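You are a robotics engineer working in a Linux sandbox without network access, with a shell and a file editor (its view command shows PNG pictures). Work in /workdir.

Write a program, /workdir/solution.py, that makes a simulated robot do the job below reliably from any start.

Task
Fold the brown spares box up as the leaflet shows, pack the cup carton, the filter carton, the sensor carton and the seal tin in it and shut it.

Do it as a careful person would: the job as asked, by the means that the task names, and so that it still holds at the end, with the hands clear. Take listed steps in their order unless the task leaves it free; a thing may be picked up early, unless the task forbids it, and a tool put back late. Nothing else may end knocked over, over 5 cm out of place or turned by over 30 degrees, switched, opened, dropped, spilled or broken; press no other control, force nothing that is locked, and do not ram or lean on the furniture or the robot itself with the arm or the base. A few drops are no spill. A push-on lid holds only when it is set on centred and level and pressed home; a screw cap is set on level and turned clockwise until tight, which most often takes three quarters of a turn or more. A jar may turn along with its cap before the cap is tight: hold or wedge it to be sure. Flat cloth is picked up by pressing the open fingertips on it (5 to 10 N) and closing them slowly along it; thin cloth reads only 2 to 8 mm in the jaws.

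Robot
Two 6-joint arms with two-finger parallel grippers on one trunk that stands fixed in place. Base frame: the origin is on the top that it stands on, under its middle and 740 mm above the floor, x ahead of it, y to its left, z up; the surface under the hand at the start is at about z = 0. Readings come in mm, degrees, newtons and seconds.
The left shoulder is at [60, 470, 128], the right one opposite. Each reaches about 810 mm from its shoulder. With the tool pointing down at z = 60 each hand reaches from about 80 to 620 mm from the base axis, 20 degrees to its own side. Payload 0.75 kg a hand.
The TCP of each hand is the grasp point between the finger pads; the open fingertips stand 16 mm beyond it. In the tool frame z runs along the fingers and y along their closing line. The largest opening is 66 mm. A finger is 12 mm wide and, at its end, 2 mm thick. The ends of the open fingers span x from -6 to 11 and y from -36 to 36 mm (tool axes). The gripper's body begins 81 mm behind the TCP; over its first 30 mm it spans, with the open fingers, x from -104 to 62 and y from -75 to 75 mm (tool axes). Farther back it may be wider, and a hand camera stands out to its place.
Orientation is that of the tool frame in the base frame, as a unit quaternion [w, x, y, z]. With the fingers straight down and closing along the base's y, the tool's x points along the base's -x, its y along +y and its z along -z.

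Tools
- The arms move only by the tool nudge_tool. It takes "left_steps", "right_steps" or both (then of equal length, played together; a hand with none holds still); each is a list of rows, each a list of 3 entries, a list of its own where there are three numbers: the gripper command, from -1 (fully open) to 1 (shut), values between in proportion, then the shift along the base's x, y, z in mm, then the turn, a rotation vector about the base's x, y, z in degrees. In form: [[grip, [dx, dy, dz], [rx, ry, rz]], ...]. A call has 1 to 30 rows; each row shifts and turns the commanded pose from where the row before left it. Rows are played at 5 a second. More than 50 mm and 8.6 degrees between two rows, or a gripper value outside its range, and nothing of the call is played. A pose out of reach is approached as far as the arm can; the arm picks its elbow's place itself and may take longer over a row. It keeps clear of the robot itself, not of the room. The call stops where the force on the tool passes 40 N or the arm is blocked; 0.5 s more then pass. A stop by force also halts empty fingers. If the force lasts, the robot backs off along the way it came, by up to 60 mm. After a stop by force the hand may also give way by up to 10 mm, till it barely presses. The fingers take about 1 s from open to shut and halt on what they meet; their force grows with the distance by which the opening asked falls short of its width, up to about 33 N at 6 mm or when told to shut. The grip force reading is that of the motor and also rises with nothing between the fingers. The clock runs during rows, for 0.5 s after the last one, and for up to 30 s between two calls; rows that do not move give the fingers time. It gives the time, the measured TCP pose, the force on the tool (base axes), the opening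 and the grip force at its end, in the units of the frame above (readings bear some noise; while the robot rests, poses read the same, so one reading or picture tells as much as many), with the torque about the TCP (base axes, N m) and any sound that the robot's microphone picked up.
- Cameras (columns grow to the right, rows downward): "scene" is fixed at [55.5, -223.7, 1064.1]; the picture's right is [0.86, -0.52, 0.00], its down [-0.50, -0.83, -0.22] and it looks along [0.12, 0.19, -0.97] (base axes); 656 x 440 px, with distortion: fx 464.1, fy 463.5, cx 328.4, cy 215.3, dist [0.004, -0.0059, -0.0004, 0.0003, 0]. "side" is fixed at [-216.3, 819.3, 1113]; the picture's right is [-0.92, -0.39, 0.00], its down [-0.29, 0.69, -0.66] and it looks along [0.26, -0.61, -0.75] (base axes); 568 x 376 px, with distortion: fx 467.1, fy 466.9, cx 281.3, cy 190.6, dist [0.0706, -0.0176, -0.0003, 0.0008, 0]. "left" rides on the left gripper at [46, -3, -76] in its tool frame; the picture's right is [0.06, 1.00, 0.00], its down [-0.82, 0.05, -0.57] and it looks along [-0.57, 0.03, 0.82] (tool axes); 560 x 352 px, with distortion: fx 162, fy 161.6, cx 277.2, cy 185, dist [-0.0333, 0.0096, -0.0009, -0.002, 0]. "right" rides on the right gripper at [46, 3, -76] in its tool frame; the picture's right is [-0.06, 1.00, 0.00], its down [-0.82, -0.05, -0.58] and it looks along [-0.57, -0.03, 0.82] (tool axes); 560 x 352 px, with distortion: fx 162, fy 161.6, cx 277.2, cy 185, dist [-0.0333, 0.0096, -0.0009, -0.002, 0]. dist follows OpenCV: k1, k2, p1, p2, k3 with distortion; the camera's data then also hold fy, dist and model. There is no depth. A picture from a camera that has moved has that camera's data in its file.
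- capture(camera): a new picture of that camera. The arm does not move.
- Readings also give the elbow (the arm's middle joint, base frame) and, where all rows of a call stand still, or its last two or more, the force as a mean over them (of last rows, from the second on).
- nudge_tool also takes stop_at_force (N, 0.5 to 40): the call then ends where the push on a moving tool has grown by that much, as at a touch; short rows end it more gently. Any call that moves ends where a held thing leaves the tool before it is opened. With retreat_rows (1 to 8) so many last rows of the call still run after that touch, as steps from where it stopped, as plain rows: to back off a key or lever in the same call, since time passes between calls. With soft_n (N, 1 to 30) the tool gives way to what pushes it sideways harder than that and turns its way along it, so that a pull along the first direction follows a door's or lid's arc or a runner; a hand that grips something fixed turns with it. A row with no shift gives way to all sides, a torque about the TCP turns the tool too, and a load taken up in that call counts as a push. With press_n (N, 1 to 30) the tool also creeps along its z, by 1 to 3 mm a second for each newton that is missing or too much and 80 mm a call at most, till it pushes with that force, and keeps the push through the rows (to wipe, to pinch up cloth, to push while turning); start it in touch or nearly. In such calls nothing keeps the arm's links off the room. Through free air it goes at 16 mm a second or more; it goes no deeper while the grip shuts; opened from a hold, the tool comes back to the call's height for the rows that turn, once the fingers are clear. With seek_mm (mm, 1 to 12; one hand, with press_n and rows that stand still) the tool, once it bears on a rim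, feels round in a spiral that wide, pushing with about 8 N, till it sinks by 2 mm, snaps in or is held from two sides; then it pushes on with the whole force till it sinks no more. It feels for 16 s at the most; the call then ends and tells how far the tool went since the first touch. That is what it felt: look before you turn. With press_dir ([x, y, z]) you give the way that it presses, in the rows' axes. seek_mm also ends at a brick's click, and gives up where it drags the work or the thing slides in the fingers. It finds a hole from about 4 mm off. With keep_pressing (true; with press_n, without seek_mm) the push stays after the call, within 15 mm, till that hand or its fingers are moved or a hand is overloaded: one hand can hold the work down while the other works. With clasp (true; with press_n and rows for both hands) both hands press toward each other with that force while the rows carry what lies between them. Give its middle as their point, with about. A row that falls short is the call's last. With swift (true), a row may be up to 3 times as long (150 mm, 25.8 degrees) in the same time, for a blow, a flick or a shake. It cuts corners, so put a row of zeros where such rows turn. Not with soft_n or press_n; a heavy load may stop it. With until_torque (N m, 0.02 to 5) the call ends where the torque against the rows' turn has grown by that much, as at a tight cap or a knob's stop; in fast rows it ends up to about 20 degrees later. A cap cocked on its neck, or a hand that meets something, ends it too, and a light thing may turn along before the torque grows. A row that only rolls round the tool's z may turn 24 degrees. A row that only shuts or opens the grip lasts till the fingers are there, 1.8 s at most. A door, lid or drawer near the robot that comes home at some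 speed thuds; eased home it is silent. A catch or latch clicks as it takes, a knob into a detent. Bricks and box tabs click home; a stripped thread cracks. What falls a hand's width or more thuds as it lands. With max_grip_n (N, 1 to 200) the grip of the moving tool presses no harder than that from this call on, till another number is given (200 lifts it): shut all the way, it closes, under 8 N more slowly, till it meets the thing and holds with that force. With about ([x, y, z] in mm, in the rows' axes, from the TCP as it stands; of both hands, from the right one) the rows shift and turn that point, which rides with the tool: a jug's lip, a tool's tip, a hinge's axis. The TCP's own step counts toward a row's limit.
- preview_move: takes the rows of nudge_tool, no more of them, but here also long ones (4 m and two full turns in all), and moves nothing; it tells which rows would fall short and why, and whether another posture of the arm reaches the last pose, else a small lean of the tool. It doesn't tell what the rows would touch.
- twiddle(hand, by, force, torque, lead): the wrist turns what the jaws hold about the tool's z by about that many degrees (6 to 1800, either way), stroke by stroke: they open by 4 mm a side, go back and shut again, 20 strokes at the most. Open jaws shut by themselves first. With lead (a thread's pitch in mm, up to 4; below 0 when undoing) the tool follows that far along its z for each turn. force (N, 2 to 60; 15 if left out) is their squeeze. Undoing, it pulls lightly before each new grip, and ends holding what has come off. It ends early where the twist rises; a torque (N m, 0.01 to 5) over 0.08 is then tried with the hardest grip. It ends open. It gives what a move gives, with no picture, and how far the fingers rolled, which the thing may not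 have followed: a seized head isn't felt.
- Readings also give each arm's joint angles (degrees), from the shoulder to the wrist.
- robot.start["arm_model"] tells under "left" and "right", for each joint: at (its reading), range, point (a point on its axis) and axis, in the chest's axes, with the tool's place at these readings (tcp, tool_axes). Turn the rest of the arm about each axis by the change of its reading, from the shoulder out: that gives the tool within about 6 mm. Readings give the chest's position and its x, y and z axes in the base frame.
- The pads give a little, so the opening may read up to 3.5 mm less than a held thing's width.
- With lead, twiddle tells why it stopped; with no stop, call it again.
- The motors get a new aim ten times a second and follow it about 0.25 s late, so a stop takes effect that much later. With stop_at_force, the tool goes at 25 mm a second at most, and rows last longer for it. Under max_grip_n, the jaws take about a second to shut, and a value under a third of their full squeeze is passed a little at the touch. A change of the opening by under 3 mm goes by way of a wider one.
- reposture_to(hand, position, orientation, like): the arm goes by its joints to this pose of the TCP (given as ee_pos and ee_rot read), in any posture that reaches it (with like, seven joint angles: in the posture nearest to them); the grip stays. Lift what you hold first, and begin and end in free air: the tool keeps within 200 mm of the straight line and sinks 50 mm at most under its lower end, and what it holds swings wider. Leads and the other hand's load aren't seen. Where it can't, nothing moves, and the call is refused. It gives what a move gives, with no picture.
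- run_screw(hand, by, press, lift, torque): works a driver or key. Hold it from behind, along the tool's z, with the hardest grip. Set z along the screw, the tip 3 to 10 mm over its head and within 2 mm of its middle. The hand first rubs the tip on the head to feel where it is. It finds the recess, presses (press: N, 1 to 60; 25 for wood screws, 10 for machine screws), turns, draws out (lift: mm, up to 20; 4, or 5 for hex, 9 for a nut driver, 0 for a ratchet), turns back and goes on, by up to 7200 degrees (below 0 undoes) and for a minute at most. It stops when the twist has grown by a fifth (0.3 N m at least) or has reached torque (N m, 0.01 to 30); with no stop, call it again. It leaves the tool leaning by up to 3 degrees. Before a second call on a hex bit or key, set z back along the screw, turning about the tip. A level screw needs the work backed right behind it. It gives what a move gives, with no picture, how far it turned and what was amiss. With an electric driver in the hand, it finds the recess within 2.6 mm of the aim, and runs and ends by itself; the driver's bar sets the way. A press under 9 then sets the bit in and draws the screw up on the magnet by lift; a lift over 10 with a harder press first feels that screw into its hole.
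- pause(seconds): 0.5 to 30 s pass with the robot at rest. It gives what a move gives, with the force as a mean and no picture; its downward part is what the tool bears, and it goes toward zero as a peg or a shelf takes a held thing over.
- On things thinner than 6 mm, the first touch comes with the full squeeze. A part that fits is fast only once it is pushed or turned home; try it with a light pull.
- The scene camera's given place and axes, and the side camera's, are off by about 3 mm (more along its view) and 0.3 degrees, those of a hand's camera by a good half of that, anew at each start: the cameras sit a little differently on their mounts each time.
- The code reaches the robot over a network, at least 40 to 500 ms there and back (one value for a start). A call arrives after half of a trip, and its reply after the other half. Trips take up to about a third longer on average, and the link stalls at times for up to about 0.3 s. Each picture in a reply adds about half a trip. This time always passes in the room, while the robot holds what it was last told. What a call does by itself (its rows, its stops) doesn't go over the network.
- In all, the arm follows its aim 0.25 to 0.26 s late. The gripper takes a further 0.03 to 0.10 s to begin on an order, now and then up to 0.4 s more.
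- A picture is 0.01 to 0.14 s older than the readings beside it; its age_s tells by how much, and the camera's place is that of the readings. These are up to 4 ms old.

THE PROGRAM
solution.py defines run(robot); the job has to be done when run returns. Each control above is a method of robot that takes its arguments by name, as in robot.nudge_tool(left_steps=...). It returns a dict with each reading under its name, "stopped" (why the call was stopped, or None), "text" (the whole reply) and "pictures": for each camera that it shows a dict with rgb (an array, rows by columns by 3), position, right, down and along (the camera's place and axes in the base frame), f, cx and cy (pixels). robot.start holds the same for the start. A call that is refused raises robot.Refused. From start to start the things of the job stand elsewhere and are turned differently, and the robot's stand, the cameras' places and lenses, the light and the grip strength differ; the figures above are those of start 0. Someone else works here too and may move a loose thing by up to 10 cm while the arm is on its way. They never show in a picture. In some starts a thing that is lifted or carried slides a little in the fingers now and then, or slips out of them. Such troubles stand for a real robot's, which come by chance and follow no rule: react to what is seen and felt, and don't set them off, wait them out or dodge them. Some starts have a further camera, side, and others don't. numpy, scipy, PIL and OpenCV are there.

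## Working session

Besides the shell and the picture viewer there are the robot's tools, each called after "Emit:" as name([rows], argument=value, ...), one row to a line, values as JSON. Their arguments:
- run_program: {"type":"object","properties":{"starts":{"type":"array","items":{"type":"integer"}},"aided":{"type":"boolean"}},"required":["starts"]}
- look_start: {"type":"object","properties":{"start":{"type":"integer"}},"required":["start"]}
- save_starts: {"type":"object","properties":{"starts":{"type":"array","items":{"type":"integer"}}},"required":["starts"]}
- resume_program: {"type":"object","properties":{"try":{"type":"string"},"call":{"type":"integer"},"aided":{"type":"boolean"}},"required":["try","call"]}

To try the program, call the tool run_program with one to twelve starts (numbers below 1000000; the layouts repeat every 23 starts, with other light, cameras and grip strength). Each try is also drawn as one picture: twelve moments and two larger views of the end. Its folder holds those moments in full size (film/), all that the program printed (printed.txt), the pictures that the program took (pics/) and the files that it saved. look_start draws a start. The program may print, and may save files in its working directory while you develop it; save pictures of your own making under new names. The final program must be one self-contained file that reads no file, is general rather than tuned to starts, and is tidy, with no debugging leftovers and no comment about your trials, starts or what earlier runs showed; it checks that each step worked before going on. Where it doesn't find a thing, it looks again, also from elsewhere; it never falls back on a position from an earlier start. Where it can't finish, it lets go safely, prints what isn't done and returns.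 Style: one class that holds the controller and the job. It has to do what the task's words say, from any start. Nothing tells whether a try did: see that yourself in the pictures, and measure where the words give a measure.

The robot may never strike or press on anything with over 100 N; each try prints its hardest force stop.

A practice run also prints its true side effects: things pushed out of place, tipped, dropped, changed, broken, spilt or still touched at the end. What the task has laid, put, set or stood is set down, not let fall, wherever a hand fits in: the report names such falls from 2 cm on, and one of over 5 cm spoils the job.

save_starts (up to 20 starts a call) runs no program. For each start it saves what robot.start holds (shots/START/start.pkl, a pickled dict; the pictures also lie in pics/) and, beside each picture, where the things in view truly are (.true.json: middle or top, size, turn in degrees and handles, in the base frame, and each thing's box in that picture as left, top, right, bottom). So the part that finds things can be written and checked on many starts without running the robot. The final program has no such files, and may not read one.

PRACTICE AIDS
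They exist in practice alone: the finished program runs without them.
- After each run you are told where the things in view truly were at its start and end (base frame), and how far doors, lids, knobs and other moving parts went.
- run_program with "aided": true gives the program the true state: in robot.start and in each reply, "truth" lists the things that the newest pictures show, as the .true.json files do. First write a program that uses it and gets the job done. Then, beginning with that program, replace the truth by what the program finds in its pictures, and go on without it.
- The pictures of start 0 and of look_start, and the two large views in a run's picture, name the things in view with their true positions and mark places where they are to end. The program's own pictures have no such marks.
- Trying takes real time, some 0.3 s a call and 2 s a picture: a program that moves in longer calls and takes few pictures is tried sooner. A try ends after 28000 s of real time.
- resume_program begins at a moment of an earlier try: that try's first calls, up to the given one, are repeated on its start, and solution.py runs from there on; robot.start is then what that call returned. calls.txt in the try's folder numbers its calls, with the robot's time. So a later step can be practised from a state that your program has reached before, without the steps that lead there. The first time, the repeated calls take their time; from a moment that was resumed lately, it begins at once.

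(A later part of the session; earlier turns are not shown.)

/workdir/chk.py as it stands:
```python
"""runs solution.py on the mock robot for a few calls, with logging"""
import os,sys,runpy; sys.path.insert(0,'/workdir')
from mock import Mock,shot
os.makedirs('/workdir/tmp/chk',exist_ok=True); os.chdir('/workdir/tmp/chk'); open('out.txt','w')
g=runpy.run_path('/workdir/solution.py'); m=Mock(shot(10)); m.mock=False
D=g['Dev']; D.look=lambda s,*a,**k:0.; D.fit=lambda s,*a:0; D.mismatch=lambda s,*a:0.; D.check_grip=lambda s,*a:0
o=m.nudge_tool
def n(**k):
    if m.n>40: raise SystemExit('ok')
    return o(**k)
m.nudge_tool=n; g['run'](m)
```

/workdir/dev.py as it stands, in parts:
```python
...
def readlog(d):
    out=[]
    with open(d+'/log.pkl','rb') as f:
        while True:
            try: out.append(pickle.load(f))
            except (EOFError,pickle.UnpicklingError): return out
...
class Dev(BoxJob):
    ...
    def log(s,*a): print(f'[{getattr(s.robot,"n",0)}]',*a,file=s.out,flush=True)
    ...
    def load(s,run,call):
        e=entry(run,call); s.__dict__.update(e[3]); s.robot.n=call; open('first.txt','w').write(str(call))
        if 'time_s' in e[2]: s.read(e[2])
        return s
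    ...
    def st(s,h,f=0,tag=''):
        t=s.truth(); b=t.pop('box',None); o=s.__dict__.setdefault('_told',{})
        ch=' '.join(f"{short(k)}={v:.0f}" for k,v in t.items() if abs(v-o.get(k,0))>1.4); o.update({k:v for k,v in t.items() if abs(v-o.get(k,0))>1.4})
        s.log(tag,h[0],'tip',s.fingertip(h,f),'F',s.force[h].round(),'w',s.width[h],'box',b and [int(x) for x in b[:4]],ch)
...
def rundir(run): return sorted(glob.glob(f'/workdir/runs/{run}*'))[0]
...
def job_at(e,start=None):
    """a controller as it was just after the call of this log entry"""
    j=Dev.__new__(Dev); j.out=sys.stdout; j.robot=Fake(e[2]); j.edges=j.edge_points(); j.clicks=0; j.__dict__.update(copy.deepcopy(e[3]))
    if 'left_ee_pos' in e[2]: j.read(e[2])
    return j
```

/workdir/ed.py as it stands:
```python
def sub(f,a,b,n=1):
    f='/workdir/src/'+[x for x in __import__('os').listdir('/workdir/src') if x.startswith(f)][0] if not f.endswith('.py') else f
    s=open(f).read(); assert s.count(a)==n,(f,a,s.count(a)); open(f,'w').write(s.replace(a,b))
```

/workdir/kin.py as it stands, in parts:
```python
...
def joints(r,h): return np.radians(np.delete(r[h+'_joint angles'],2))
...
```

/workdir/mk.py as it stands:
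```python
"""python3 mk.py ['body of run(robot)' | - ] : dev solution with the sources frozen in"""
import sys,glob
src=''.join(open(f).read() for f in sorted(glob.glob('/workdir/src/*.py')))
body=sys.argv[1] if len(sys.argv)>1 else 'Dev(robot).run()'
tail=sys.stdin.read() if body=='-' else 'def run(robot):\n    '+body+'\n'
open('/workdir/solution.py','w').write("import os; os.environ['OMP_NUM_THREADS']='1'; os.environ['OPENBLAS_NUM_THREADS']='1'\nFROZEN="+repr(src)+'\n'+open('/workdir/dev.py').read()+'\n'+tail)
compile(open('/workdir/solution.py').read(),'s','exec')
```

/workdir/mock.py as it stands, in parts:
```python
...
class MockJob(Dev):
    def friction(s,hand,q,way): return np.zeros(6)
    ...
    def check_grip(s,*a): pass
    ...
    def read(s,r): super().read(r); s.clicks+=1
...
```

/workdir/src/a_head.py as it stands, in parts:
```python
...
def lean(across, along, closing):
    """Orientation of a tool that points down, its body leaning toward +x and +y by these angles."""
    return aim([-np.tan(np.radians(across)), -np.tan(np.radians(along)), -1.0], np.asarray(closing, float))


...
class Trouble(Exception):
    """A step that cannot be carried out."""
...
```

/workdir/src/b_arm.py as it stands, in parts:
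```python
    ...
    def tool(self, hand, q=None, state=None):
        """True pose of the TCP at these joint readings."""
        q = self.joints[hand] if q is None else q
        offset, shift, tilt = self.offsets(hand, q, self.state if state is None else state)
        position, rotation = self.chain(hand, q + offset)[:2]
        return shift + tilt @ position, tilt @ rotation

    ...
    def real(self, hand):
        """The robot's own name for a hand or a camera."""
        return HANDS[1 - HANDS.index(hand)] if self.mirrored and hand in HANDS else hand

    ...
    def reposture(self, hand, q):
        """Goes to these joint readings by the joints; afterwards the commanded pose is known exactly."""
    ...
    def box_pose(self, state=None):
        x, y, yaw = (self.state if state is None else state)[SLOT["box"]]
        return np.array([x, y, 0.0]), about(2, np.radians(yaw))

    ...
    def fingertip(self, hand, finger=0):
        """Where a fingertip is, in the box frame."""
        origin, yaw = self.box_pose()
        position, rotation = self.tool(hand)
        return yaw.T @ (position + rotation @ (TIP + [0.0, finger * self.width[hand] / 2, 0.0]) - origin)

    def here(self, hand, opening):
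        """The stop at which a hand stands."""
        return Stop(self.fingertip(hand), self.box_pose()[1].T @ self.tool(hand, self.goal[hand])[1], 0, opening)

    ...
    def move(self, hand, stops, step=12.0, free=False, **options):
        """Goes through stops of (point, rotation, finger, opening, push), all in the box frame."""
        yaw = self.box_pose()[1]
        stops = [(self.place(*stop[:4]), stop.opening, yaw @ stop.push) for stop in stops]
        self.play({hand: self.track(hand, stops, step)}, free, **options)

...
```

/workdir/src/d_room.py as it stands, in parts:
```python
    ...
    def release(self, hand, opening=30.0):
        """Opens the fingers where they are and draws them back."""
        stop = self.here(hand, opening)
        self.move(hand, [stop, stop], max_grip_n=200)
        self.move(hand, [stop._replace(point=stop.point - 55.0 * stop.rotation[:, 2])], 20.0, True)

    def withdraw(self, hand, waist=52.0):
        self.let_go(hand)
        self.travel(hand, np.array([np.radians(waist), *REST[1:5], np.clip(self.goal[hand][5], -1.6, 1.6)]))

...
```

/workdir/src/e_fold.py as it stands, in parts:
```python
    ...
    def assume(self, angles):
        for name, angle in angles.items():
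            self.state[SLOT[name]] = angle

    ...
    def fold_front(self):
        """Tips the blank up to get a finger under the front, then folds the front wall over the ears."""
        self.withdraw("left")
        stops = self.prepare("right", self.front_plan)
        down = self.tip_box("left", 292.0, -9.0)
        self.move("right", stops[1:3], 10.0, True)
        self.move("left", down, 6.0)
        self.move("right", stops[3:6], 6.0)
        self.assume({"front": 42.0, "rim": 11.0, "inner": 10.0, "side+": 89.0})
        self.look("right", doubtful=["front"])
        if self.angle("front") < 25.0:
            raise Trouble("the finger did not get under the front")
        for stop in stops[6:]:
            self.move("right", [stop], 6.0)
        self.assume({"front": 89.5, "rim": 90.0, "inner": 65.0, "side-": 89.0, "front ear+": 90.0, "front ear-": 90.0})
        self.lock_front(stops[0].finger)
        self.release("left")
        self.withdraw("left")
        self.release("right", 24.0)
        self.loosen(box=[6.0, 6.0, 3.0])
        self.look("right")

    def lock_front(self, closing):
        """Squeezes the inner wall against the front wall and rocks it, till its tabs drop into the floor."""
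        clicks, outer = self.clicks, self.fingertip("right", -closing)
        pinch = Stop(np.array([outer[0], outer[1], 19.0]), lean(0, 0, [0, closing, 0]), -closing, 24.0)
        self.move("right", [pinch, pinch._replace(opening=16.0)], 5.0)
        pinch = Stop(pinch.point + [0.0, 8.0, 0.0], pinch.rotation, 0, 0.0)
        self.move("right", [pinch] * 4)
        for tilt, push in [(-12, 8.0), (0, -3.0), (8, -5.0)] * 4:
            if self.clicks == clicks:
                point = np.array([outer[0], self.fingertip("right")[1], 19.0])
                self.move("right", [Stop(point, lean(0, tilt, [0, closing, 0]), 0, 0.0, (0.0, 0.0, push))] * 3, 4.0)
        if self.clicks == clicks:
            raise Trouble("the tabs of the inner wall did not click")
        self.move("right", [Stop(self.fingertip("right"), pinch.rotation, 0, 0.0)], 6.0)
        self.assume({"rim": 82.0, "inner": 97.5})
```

```bash
cd /workdir; python3 - <<'EOF'
from dev import *
np.set_printoptions(precision=2)
for run,cs in (('035_start1',(64,68,80,85,86,87,88,97,98,99,103,120,123)),('035_start0',(31,33,34,35,39,43,44,45,49))):
  L=readlog(rundir(run))
  for c in cs:
    e=L[c]
    if e[0]!='nudge_tool': continue
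    j=job_at(e)
    for h in HANDS:
        if j.real(h)+'_steps' in e[1]: print(c,h[0],'goal-meas',np.degrees(j.goal[h]-j.joints[h]),'lag q2',j.lag[h][:,1],'q3',j.lag[h][:,2],'centre',np.degrees(j.friction(h,j.joints[h],0*j.way[h]))[1:3])
EOF
```

```text
64 l goal-meas [ 0.16 -0.14 -0.03 -0.17 -0.14 -0.27] lag q2 [ 0.23 -0.9 ] q3 [ 0.33 -1.1 ] centre [-1.01 -0.39]
68 l goal-meas [ 0.14 -0.16 -0.09  0.09  0.09  0.14] lag q2 [ 0.14 -0.9 ] q3 [ 0.31 -1.1 ] centre [-1.08 -0.4 ]
80 l goal-meas [0.71 1.31 0.22 0.38 0.61 0.09] lag q2 [ 0.05 -0.82] q3 [ 0.21 -0.85] centre [-1.01 -0.32]
85 l goal-meas [0.68 1.16 0.48 0.01 0.32 0.31] lag q2 [ 0.05 -0.82] q3 [ 0.21 -0.85] centre [-1.01 -0.32]
86 l goal-meas [0.46 1.2  0.34 0.18 0.17 0.09] lag q2 [ 0.05 -0.82] q3 [ 0.21 -0.85] centre [-0.98 -0.32]
87 r goal-meas [-0.04  0.87  0.45 -0.21  0.01  0.55] lag q2 [ 0.01 -0.96] q3 [ 0.31 -0.86] centre [-1.35 -0.28]
88 r goal-meas [-0.01  0.79  0.68 -0.32 -0.42  0.53] lag q2 [ 0.01 -0.96] q3 [ 0.31 -0.86] centre [-1.25 -0.28]
97 r goal-meas [ 0.18  0.55  0.02 -0.15  0.5   0.18] lag q2 [ 0.37 -0.75] q3 [ 0.83 -0.5 ] centre [-1.06  0.17]
98 r goal-meas [ 0.26  0.32 -0.73 -0.3   0.25  0.03] lag q2 [ 0.37 -0.75] q3 [ 0.83 -0.5 ] centre [-1.07  0.17]
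99 l goal-meas [ 0.63  0.43  0.22 -0.59 -0.4  -0.19] lag q2 [ 0.05 -0.88] q3 [ 0.93 -0.64] centre [-1.11  0.14]
103 l goal-meas [ 0.02  0.06 -0.01 -0.21 -0.23 -0.53] lag q2 [ 0.31 -0.88] q3 [ 1.06 -0.64] centre [-1.01  0.21]
120 l goal-meas [ -4.33  15.73   3.31  26.89 -24.05  51.37] lag q2 [ 0.34 -0.88] q3 [ 1.06 -0.29] centre [-0.85  0.38]
31 l goal-meas [-0.84  0.16  0.01  0.64  0.65 -1.01] lag q2 [ 0.3  -0.97] q3 [ 0.25 -1.16] centre [-0.28 -0.45]
33 l goal-meas [ 0.18  0.05 -0.43 -0.24 -0.1  -0.29] lag q2 [ 0.3  -0.88] q3 [ 0.26 -1.16] centre [-0.8  -0.45]
34 r goal-meas [ 0.4   0.45 -0.48  0.04  0.13  0.03] lag q2 [-0.48 -0.96] q3 [ 0.17 -0.17] centre [-1.22 -0.  ]
39 l goal-meas [ 0.17 -0.59 -0.03 -0.07 -0.02  0.42] lag q2 [ 0.33 -0.88] q3 [ 0.26 -1.42] centre [-0.22 -0.58]
43 l goal-meas [-0.08  0.1  -0.41  0.18  0.22 -0.21] lag q2 [ 0.33 -1.08] q3 [ 0.24 -1.16] centre [-0.88 -0.46]
44 r goal-meas [ 0.06  0.84  0.38 -0.02 -0.15 -0.5 ] lag q2 [-0.21 -0.96] q3 [ 0.17 -0.46] centre [-1.08 -0.14]
49 l goal-meas [-0.55 -0.17  0.17  0.13  0.3  -0.2 ] lag q2 [ 0.39 -1.08] q3 [ 0.24 -1.41] centre [-0.29 -0.58]
```

```bash
cd /workdir; python3 - <<'EOF'
from ed import sub
sub('b_arm','''                self.order = dict(self.joints)
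''','''                self.order.update({hand: self.at_ease(hand) for hand in (HANDS if reply["stopped"] else tracks)})
''')
sub('b_arm','''    def yielding(self''','''    def at_ease(self, hand):
        """The command under which an arm stays where it is and pushes on nothing."""
        return self.joints[hand] + self.friction(hand, self.joints[hand], np.zeros(6))

    def yielding(self''')
sub('g_job','''            with suppress(Trouble):''','''            with suppress(Trouble, self.robot.Refused):''')
sub('g_job','''min(self.width[hand] + 16.0, OPENING))
''','''min(self.width[hand] + 16.0, OPENING))
                self.reposture(hand, self.at_ease(hand))
''')
EOF
python3 mk.py - <<'EOF'
def run(robot):
    j=Dev(robot).load('034_start10',190); closing=1 if (j.box_pose()[1].T@j.tool('right')[1])[1,1]>0 else -1
    outer=j.fingertip('right',-closing); j.st('right',0,'start')
    R=lean(0,0,[0,closing,0]); mid=A([outer[0],outer[1]+4.8,16.])
    def go(w,z,push=0,tilt=0,n=3,**k):
        j.move('right',[Stop(A([outer[0],outer[1],z]),lean(0,tilt,[0,closing,0]),-closing,w,(0,0,push))]*n,4.0,**k); j.st('right',0,f'w{w} z{z} p{push} t{tilt}')
    go(24,15)
    for w,z in ((20,17),(16,19),(12,22),(8,24),(4,26),(4,28)): go(w,z,3)
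    go(8,28); go(8,24,-3); go(8,20,-5); go(8,16,-6)
    go(12,16); go(24,16)
EOF
```

```text
(no output)
```

Emit:
resume_program(try="034_start10", call=190, aided=true)

```text
start 10: the program ran to its end; ended at 443 s after 13 calls; force stops 0; side effects: sb box front is still touched; sb box right side is still touched; picture: runs/037_start10/film.png
truly, at the start (base frame, mm): brown spares box middle [216.0, 93.0, 2.0], turned 1.0 degrees; cup carton middle [227.0, -287.0, 15.0], turned 140.0 degrees; brown spares box inside top [215.0, 95.0, 3.0], turned 1.0 degrees; filter carton middle [164.0, -227.0, 14.0], turned 131.0 degrees; sensor carton middle [286.0, -226.0, 14.0], turned 133.0 degrees; seal tin middle [224.0, -164.0, 14.0], turned 136.0 degrees; leaflet middle [492.0, 107.0, 133.0], turned -85.0 degrees; brown spares box right front ear middle [338.0, -2.0, 2.0], turned to -0.0 degrees (shut 90.0, open 0.0); brown spares box right side middle [336.0, 96.0, 2.0], turned to 0.0 degrees (shut 90.0, open 0.0); brown spares box front wall middle [218.0, -3.0, 2.0], turned to -0.0 degrees (shut 90.0, open 0.0); brown spares box wall top middle [218.0, -30.0, 2.0], turned to -0.0 degrees (shut 90.0, open 0.0); brown spares box inner wall middle [219.0, -57.0, 2.0], turned to 0.0 degrees (shut 90.0, open 0.0); brown spares box right back ear middle [334.0, 191.0, 2.0], turned to 0.0 degrees (shut 90.0, open 0.0); brown spares box back wall middle [213.0, 189.0, 2.0], turned to -0.0 degrees (shut 90.0, open 0.0); brown spares box left front ear middle [97.0, -7.0, 2.0], turned to -0.0 degrees (shut 90.0, open 0.0); brown spares box right lid wing middle [322.0, 285.0, 2.0], turned to 0.0 degrees (shut 90.0, open 0.0)
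truly, at the end (base frame, mm): brown spares box middle [205.0, 91.0, 2.0], turned 3.0 degrees; cup carton middle [227.0, -287.0, 15.0], turned 140.0 degrees; brown spares box inside top [204.0, 92.0, 3.0], turned 3.0 degrees; filter carton middle [164.0, -227.0, 14.0], turned 131.0 degrees; sensor carton middle [286.0, -226.0, 14.0], turned 133.0 degrees; seal tin middle [224.0, -164.0, 14.0], turned 136.0 degrees; brown spares box right front ear middle [275.0, 25.0, 26.0], turned to 89.6 degrees (shut 90.0, open 0.0); brown spares box right side middle [301.0, 95.0, 26.0], turned to 89.6 degrees (shut 90.0, open 0.0); brown spares box right back ear middle [271.0, 167.0, 26.0], turned to 80.2 degrees (shut 90.0, open 0.0); brown spares box inner wall middle [208.0, 26.0, 28.0], turned to 103.1 degrees (shut 90.0, open 0.0); brown spares box front wall middle [208.0, 19.0, 26.0], turned to 89.6 degrees (shut 90.0, open 0.0); brown spares box wall top middle [208.0, 22.0, 50.0], turned to 75.8 degrees (shut 90.0, open 0.0); brown spares box left front ear middle [140.0, 19.0, 26.0], turned to 89.6 degrees (shut 90.0, open 0.0); brown spares box back wall middle [200.0, 186.0, 2.0], turned to 0.1 degrees (shut 90.0, open 0.0); brown spares box left side middle [108.0, 86.0, 26.0], turned to 89.7 degrees (shut 90.0, open 0.0); brown spares box right lid wing middle [306.0, 285.0, 2.0], turned to 1.5 degrees (shut 90.0, open 0.0)
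truly, parts that move: brown spares box right front ear turns from 90 (shut) to 0 (open) degrees: -0 at the start, -14.4 to 137.6 on the way, 89.6 at the end; brown spares box right side turns from 90 (shut) to 0 (open) degrees: 0 at the start, 0 to 141.4 on the way, 89.6 at the end; brown spares box front wall turns from 90 (shut) to 0 (open) degrees: -0 at the start, -0 to 90.7 on the way, 89.6 at the end; brown spares box wall top turns from 90 (shut) to 0 (open) degrees: -0 at the start, -0 to 98.4 on the way, 75.8 at the end; brown spares box inner wall turns from 90 (shut) to 0 (open) degrees: 0 at the start, 0 to 110.4 on the way, 103.1 at the end; brown spares box right back ear turns from 90 (shut) to 0 (open) degrees: 0 at the start, -14.4 to 137.2 on the way, 80.2 at the end; brown spares box back wall turns from 90 (shut) to 0 (open) degrees: -0 at the start, -0.3 to 2.7 on the way, 0.1 at the end; brown spares box left front ear turns from 90 (shut) to 0 (open) degrees: -0 at the start, -18.3 to 137.7 on the way, 89.6 at the end
```

```bash
cd /workdir; d=$(ls -d runs/* | tail -1); echo $d; cat $d/out.txt; grep -c click $d/calls.txt
```

```text
runs/037_start10
[190] start r tip [ 47.9 -63.5  16.3] F [ -9. -17.  -1.] w 28.0 box [209, 92, 3, 0] front=90 rim=97 inner=60 s+=90 fe+=90 be+=80 s-=90 fe-=90
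[191] w24 z15 p0 t0 r tip [ 47.9 -61.6  15.5] F [12. 25.  0.] w 24.2 box [208, 92, 3, 0] 
[192] w20 z17 p3 t0 r tip [ 47.6 -62.1  16. ] F [10. 28. -2.] w 22.9 box [208, 93, 3, 1] inner=62
[193] w16 z19 p3 t0 r tip [ 47.1 -62.8  17.3] F [10. 29. -7.] w 20.5 box [208, 93, 2, 2] rim=89 inner=73
[194] w12 z22 p3 t0 r tip [ 44.9 -67.9  20.4] F [  8.  25. -10.] w 16.8 box [205, 89, 3, 3] rim=78 inner=90
[195] w8 z24 p3 t0 r tip [ 44.8 -68.8  20.6] F [ 8. 24. -7.] w 13.7 box [205, 89, 3, 3] rim=73 inner=99 back=2
[196] w4 z26 p3 t0 r tip [ 45.3 -70.2  20.7] F [  6.  18. -10.] w 10.0 box [205, 90, 3, 3] rim=70 inner=107 s+=92
[197] w4 z28 p3 t0 r tip [ 45.2 -70.9  25.2] F [  1.   5. -17.] w 8.7 box [205, 90, 2, 6] inner=110
[198] w8 z28 p0 t0 r tip [ 45.4 -71.   25.7] F [ -5. -15.  -7.] w 8.7 box [205, 90, 2, 6] w+=2
[199] w8 z24 p-3 t0 r tip [ 44.9 -70.8  20. ] F [2. 5. 6.] w 8.6 box [205, 90, 3, 3] 
[200] w8 z20 p-5 t0 r tip [ 43.8 -70.8  17. ] F [-3. -4.  7.] w 8.6 box [205, 90, 3, 0] 
[201] w8 z16 p-6 t0 r tip [ 43.8 -70.8  16.9] F [ 1.  2. 13.] w 8.6 box [205, 90, 3, 0] 
[202] w12 z16 p0 t0 r tip [ 45.3 -69.   22.9] F [-2. -5. -5.] w 13.1 box [205, 90, 3, 0] rim=75 inner=104 s+=90
[203] w24 z16 p0 t0 r tip [ 45.9 -63.4  19.4] F [ -7. -21.  -1.] w 24.4 box [205, 91, 3, 0] 
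0
```

```bash
cd /workdir; python3 - <<'EOF'
from ed import sub
s=open('src/e_fold.py').read(); i=s.index('    def lock_front(')
open('src/e_fold.py','w').write(s[:i]+'''    def lock_front(self, closing):
        """Squeezes the inner wall to the front wall, lifting so that its tabs slide over the floor, then presses them into their slots."""
        def at(opening, height, push=0.0):
            return Stop(np.array([u, outer + max(opening, 9.0) / 2, height]), lean(0, 0, [0, closing, 0]), 0, opening, (0.0, 0.0, push))

        clicks, (u, outer, _) = self.clicks, self.fingertip("right", -closing)
        for _ in range(3):
            self.move("right", [at(24.0, 15.0)], 5.0)
            self.move("right", [at(opening, 27.0 - opening / 2, 3.0) for opening in np.arange(20.0, -1.0, -4.0).repeat(3)] + [at(0.0, 27.0, 3.0)] * 3)
            self.move("right", [at(0.0, 19.0, -3.0)], 3.0)
            outer = self.fingertip("right", -closing)[1]
            self.move("right", [at(18.0, 19.0)._replace(point=self.fingertip("right"))] * 3)
            self.move("right", [at(18.0, 62.0)._replace(point=np.array([u, outer + 4.5, 62.0])), at(4.0, 62.0), at(4.0, 62.0)], 8.0)
            self.move("right", [at(4.0, 51.0), at(4.0, 51.0, -14.0), at(4.0, 51.0, -14.0)], 3.0)
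            self.move("right", [at(4.0, 62.0), at(30.0, 62.0)], 6.0)
            if self.clicks > clicks:
                self.assume({"rim": 82.0, "inner": 97.5})
                return
        raise Trouble("the tabs of the inner wall did not click")
''')
sub('e_fold','''        self.release("left")
        self.withdraw("left")
        self.release("right", 24.0)
        self.loosen''','''        self.release("left")
        self.withdraw("left")
        self.loosen''')
EOF
cat > tmp/x1.py <<'EOF'
def run(robot):
    j=Dev(robot).load(RUN,CALL); closing=1 if (j.box_pose()[1].T@j.tool('right')[1])[1,1]>0 else -1
    try: j.lock_front(closing)
    except Trouble as t: j.log(t)
EOF
sed 's/RUN,CALL/"034_start10",190/' tmp/x1.py | python3 mk.py -
```

```text
(no output)
```

Emit:
resume_program(try="034_start10", call=190, aided=true)

```text
start 10: the program ran to its end; ended at 440 s after 7 calls; force stops 1, the hardest at 40 N; side effects: sb box inner is still touched; sb box right side is still touched; picture: runs/038_start10/film.png
truly, at the start (base frame, mm): brown spares box middle [216.0, 93.0, 2.0], turned 1.0 degrees; cup carton middle [227.0, -287.0, 15.0], turned 140.0 degrees; brown spares box inside top [215.0, 95.0, 3.0], turned 1.0 degrees; filter carton middle [164.0, -227.0, 14.0], turned 131.0 degrees; sensor carton middle [286.0, -226.0, 14.0], turned 133.0 degrees; seal tin middle [224.0, -164.0, 14.0], turned 136.0 degrees; leaflet middle [492.0, 107.0, 133.0], turned -85.0 degrees; brown spares box right front ear middle [338.0, -2.0, 2.0], turned to -0.0 degrees (shut 90.0, open 0.0); brown spares box right side middle [336.0, 96.0, 2.0], turned to 0.0 degrees (shut 90.0, open 0.0); brown spares box front wall middle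 [218.0, -3.0, 2.0], turned to -0.0 degrees (shut 90.0, open 0.0); brown spares box wall top middle [218.0, -30.0, 2.0], turned to -0.0 degrees (shut 90.0, open 0.0); brown spares box inner wall middle [219.0, -57.0, 2.0], turned to 0.0 degrees (shut 90.0, open 0.0); brown spares box right back ear middle [334.0, 191.0, 2.0], turned to 0.0 degrees (shut 90.0, open 0.0); brown spares box back wall middle [213.0, 189.0, 2.0], turned to -0.0 degrees (shut 90.0, open 0.0); brown spares box left front ear middle [97.0, -7.0, 2.0], turned to -0.0 degrees (shut 90.0, open 0.0); brown spares box right lid wing middle [322.0, 285.0, 2.0], turned to 0.0 degrees (shut 90.0, open 0.0)
truly, at the end (base frame, mm): brown spares box middle [206.0, 91.0, 2.0], turned 3.0 degrees; cup carton middle [227.0, -287.0, 15.0], turned 140.0 degrees; brown spares box inside top [206.0, 93.0, 4.0], turned 3.0 degrees; filter carton middle [164.0, -227.0, 14.0], turned 131.0 degrees; sensor carton middle [286.0, -226.0, 14.0], turned 133.0 degrees; seal tin middle [224.0, -164.0, 14.0], turned 136.0 degrees; brown spares box right side middle [303.0, 95.0, 26.0], turned to 89.5 degrees (shut 90.0, open 0.0); brown spares box right front ear middle [276.0, 25.0, 26.0], turned to 88.5 degrees (shut 90.0, open 0.0); brown spares box right back ear middle [273.0, 167.0, 27.0], turned to 80.2 degrees (shut 90.0, open 0.0); brown spares box wall top middle [210.0, 8.0, 50.0], turned to 64.6 degrees (shut 90.0, open 0.0); brown spares box inner wall middle [208.0, 34.0, 50.0], turned to 46.6 degrees (shut 90.0, open 0.0); brown spares box front wall middle [209.0, 13.0, 25.0], turned to 73.6 degrees (shut 90.0, open 0.0); brown spares box back wall middle [202.0, 187.0, 3.0], turned to -0.9 degrees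 (shut 90.0, open 0.0); brown spares box left front ear middle [141.0, 20.0, 27.0], turned to 89.9 degrees (shut 90.0, open 0.0); brown spares box right lid wing middle [307.0, 285.0, 3.0], turned to 1.4 degrees (shut 90.0, open 0.0); brown spares box left side middle [108.0, 87.0, 26.0], turned to 87.1 degrees (shut 90.0, open 0.0)
truly, parts that move: brown spares box right front ear turns from 90 (shut) to 0 (open) degrees: -0 at the start, -0 to 89.7 on the way, 88.5 at the end; brown spares box right side turns from 90 (shut) to 0 (open) degrees: 0 at the start, 0 to 91.6 on the way, 89.5 at the end; brown spares box front wall turns from 90 (shut) to 0 (open) degrees: -0 at the start, -0 to 89.6 on the way, 73.6 at the end; brown spares box wall top turns from 90 (shut) to 0 (open) degrees: -0 at the start, -0 to 97.4 on the way, 64.6 at the end; brown spares box inner wall turns from 90 (shut) to 0 (open) degrees: 0 at the start, 0 to 85.2 on the way, 46.6 at the end; brown spares box right back ear turns from 90 (shut) to 0 (open) degrees: 0 at the start, 0 to 80.2 on the way, 80.2 at the end; brown spares box back wall turns from 90 (shut) to 0 (open) degrees: -0 at the start, -0.9 to 3.4 on the way, -0.9 at the end; brown spares box left front ear turns from 90 (shut) to 0 (open) degrees: -0 at the start, -0 to 89.9 on the way, 89.9 at the end
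```

```bash
cd /workdir; d=$(ls runs | tail -1); python3 show.py $d 191 230 | cut -c1-150
```

```text
191 lock_front7 r [48.2 -61.7 14.7] err[0 4 0] F[11 23 -4] w24.4 box[208 92 3 0] front=89 rim=97 inner=61 s+=90 fe+=90 be+=80 s-=90 be-=80
192 lock_front8 r [45.6 -67. 29.1] err[-3 6 2] F[-1 1 -16] w17.0 box[206 90 3 6] rim=82 inner=84 back=3
193 lock_front9 r [44.8 -67.8 20.1] err[-3 5 1] F[6 15 13] w16.9 box[206 89 3 0] back=0
194 lock_front11 r [42.1 -66.9 25.1] err[-3 1 5] F[-7 -20 0] w19.8 box[206 89 3 0] rim=84 inner=76 s-=89
195 lock_front12 r [42.9 -73.5 55.1] err[-5 -2 -7] F[-4 -9 -21] w5.1 box[205 90 3 0] front=84 rim=69 inner=48 w+=2 s-=87
196 lock_front13 r [44.2 -68.2 52.7] err[-4 4 2] F[4 14 24] w3.9 box[206 91 3 0] front=88 rim=96 inner=41 s-=90
197 lock_front14 r [44.5 -74.4 55.] err[-4 -13 -7] F[4 9 3] w13.6 box[206 91 3 1] front=74 rim=65 inner=47 s-=87 STOP
```

```bash
cd /workdir; python3 - <<'EOF'
s=open('src/e_fold.py').read(); i=s.index('    def lock_front(')
open('src/e_fold.py','w').write(s[:i]+'''    def lock_front(self, closing):
        """Squeezes the foot of the inner wall to the front wall, so that its tabs slide to their slots, then presses them in."""
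        def at(opening, height, push=0.0, tilt=0.0):
            point = np.array([u, outer + max(opening, 9.0) / 2, height])
            return Stop(point, lean(0, tilt, [0, closing, 0]), 0, opening, (0.0, 0.0, push))

        clicks, (u, outer, height) = self.clicks, self.fingertip("right", -closing)
        self.move("right", [at(34.0, height), at(34.0, 7.0)], 3.0)
        self.move("right", [at(opening, 7.0) for opening in np.arange(28.0, -1.0, -4.0).repeat(2)] + [at(0.0, 7.0)] * 3)
        for tilt, push in [(-12.0, 8.0), (0.0, 0.0)] * 4:
            if self.width["right"] > 10.5 or not tilt and push:
                self.move("right", [at(0.0, 7.0, push, tilt)] * 3, 4.0)
        outer = self.fingertip("right", -closing)[1]
        self.move("right", [at(18.0, 19.0)._replace(point=self.fingertip("right"))] * 3)
        self.move("right", [at(18.0, 62.0)._replace(point=np.array([u, outer + 4.5, 62.0])), at(4.0, 62.0), at(4.0, 62.0)], 8.0)
        self.move("right", [at(4.0, 51.0), at(4.0, 51.0, -10.0), at(4.0, 51.0, -10.0)], 3.0)
        self.move("right", [at(4.0, 62.0)], 6.0)
        if self.clicks == clicks:
            raise Trouble("the tabs of the inner wall did not click")
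        self.assume({"rim": 82.0, "inner": 97.5})
''')
EOF
sed 's/RUN,CALL/"034_start10",190/' tmp/x1.py | python3 mk.py -
```

```text
(no output)
```

Emit:
resume_program(try="034_start10", call=190, aided=true)

```text
start 10: the program ran to its end; ended at 438 s after 6 calls; force stops 1, the hardest at 40 N; side effects: sb box right side is still touched; picture: runs/039_start10/film.png
truly, at the start (base frame, mm): brown spares box middle [216.0, 93.0, 2.0], turned 1.0 degrees; cup carton middle [227.0, -287.0, 15.0], turned 140.0 degrees; brown spares box inside top [215.0, 95.0, 3.0], turned 1.0 degrees; filter carton middle [164.0, -227.0, 14.0], turned 131.0 degrees; sensor carton middle [286.0, -226.0, 14.0], turned 133.0 degrees; seal tin middle [224.0, -164.0, 14.0], turned 136.0 degrees; leaflet middle [492.0, 107.0, 133.0], turned -85.0 degrees; brown spares box right front ear middle [338.0, -2.0, 2.0], turned to -0.0 degrees (shut 90.0, open 0.0); brown spares box right side middle [336.0, 96.0, 2.0], turned to 0.0 degrees (shut 90.0, open 0.0); brown spares box front wall middle [218.0, -3.0, 2.0], turned to -0.0 degrees (shut 90.0, open 0.0); brown spares box wall top middle [218.0, -30.0, 2.0], turned to -0.0 degrees (shut 90.0, open 0.0); brown spares box inner wall middle [219.0, -57.0, 2.0], turned to 0.0 degrees (shut 90.0, open 0.0); brown spares box right back ear middle [334.0, 191.0, 2.0], turned to 0.0 degrees (shut 90.0, open 0.0); brown spares box back wall middle [213.0, 189.0, 2.0], turned to -0.0 degrees (shut 90.0, open 0.0); brown spares box left front ear middle [97.0, -7.0, 2.0], turned to -0.0 degrees (shut 90.0, open 0.0); brown spares box right lid wing middle [322.0, 285.0, 2.0], turned to 0.0 degrees (shut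 90.0, open 0.0)
truly, at the end (base frame, mm): brown spares box middle [207.0, 91.0, 2.0], turned 2.0 degrees; cup carton middle [227.0, -287.0, 15.0], turned 140.0 degrees; brown spares box inside top [207.0, 93.0, 4.0], turned 2.0 degrees; filter carton middle [164.0, -227.0, 14.0], turned 131.0 degrees; sensor carton middle [286.0, -226.0, 14.0], turned 133.0 degrees; seal tin middle [224.0, -164.0, 14.0], turned 136.0 degrees; brown spares box right side middle [303.0, 96.0, 26.0], turned to 89.5 degrees (shut 90.0, open 0.0); brown spares box right front ear middle [277.0, 26.0, 27.0], turned to 89.6 degrees (shut 90.0, open 0.0); brown spares box wall top middle [210.0, 23.0, 50.0], turned to 90.8 degrees (shut 90.0, open 0.0); brown spares box right back ear middle [274.0, 167.0, 26.0], turned to 80.2 degrees (shut 90.0, open 0.0); brown spares box front wall middle [210.0, 20.0, 26.0], turned to 89.4 degrees (shut 90.0, open 0.0); brown spares box inner wall middle [210.0, 27.0, 27.0], turned to 88.4 degrees (shut 90.0, open 0.0); brown spares box back wall middle [203.0, 187.0, 2.0], turned to 0.0 degrees (shut 90.0, open 0.0); brown spares box right lid wing middle [309.0, 285.0, 2.0], turned to 0.0 degrees (shut 90.0, open 0.0); brown spares box left side middle [110.0, 87.0, 26.0], turned to 89.4 degrees (shut 90.0, open 0.0); brown spares box left back ear middle [133.0, 161.0, 26.0], turned to 80.2 degrees (shut 90.0, open 0.0)
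truly, parts that move: brown spares box right front ear turns from 90 (shut) to 0 (open) degrees: -0 at the start, -0 to 90.2 on the way, 89.6 at the end; brown spares box right side turns from 90 (shut) to 0 (open) degrees: 0 at the start, 0 to 90.2 on the way, 89.5 at the end; brown spares box front wall turns from 90 (shut) to 0 (open) degrees: -0 at the start, -0 to 90.6 on the way, 89.4 at the end; brown spares box wall top turns from 90 (shut) to 0 (open) degrees: -0 at the start, -0 to 97.4 on the way, 90.8 at the end; brown spares box inner wall turns from 90 (shut) to 0 (open) degrees: 0 at the start, 0 to 109.3 on the way, 88.4 at the end; brown spares box right back ear turns from 90 (shut) to 0 (open) degrees: 0 at the start, 0 to 80.2 on the way, 80.2 at the end; brown spares box back wall turns from 90 (shut) to 0 (open) degrees: -0 at the start, -0.2 to 0.2 on the way, 0 at the end; brown spares box left front ear turns from 90 (shut) to 0 (open) degrees: -0 at the start, -0 to -0 on the way, -0 at the end
```

```bash
cd /workdir; d=$(ls runs | tail -1); python3 show.py $d 191 230 | cut -c1-150
```

```text
191 lock_front7 r [47.7 -57. 9.2] err[0 3 2] F[-1 -4 5] w34.2 box[208 92 3 0] front=90 rim=97 inner=54 s+=90 fe+=90 be+=80 s-=90 be-=80
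192 lock_front8 r [46. -68.1 7.1] err[-2 5 0] F[8 23 -4] w8.5 box[208 93 2 0] rim=71 inner=109
193 lock_front13 r [43.6 -67.1 10.4] err[-2 1 3] F[-7 -17 0] w18.0 box[208 93 2 0] rim=78 inner=101
194 lock_front14 r [40.7 -71. 56.4] err[-8 -3 -6] F[-12 -25 -24] w4.2 box[205 91 2 0]
195 lock_front15 r [44. -65.5 53.1] err[-4 2 2] F[-5 -9 14] w5.4 box[208 92 3 0] rim=91 inner=88 CLICK
196 lock_front16 r [42.3 -71.4 55.8] err[-6 -4 -6] F[6 13 4] w4.1 box[207 91 2 0] STOP
```

```bash
cd /workdir; python3 - <<'EOF'
from ed import sub
s=open('src/e_fold.py').read(); i=s.index('    def lock_front(')
open('src/e_fold.py','w').write(s[:i]+'''    def lock_front(self, closing):
        """Squeezes the foot of the inner wall to the front wall, so that its tabs slide to their slots, then presses them in."""
        def at(opening, height, push=0.0, tilt=0.0):
            point = np.array([u, outer + max(opening, 9.0) / 2, height])
            return Stop(point, lean(0, tilt, [0, closing, 0]), 0, opening, (0.0, 0.0, push))

        clicks, (u, outer, height) = self.clicks, self.fingertip("right", -closing)
        for _ in range(3):
            self.move("right", [at(34.0, height), at(34.0, 7.0)], 4.0)
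            self.move("right", [at(opening, 7.0) for opening in np.arange(28.0, -1.0, -4.0).repeat(2)] + [at(0.0, 7.0)] * 3)
            for _ in range(3):
                if self.width["right"] > 10.5:
                    self.move("right", [at(0.0, 9.0, 3.0, -12.0), at(0.0, 7.0)], 3.0)
            self.check_grip("right", "folded front wall", 8.0)
            outer, height = self.fingertip("right", -closing)[1], 62.0
            loose = self.here("right", 18.0)
            self.move("right", [loose] * 3 + [loose._replace(point=at(4.0, height).point), at(4.0, height), at(4.0, height)], 8.0)
            self.move("right", [at(4.0, 51.0)] + [at(4.0, 51.0, -9.0)] * 2 + [at(4.0, height)], 3.0)
            if self.clicks > clicks:
                self.assume({"rim": 89.0, "inner": 90.0})
                return
            outer -= 8.0
        raise Trouble("the tabs of the inner wall did not click")
''')
sub('e_fold','''        self.lock_front(stops[0].finger)
        self.release("left")
        self.withdraw("left")
''','''        self.release("left")
        self.withdraw("left")
        self.lock_front(stops[0].finger)
        self.move("right", [self.here("right", OPENING)._replace(point=self.fingertip("right") + [0.0, -25.0, 25.0])], 15.0, True)
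''')
EOF
python3 mk.py 'j=Dev(robot); j.last_step=9; j.run()'; python3 chk.py
```

```text
ok
```

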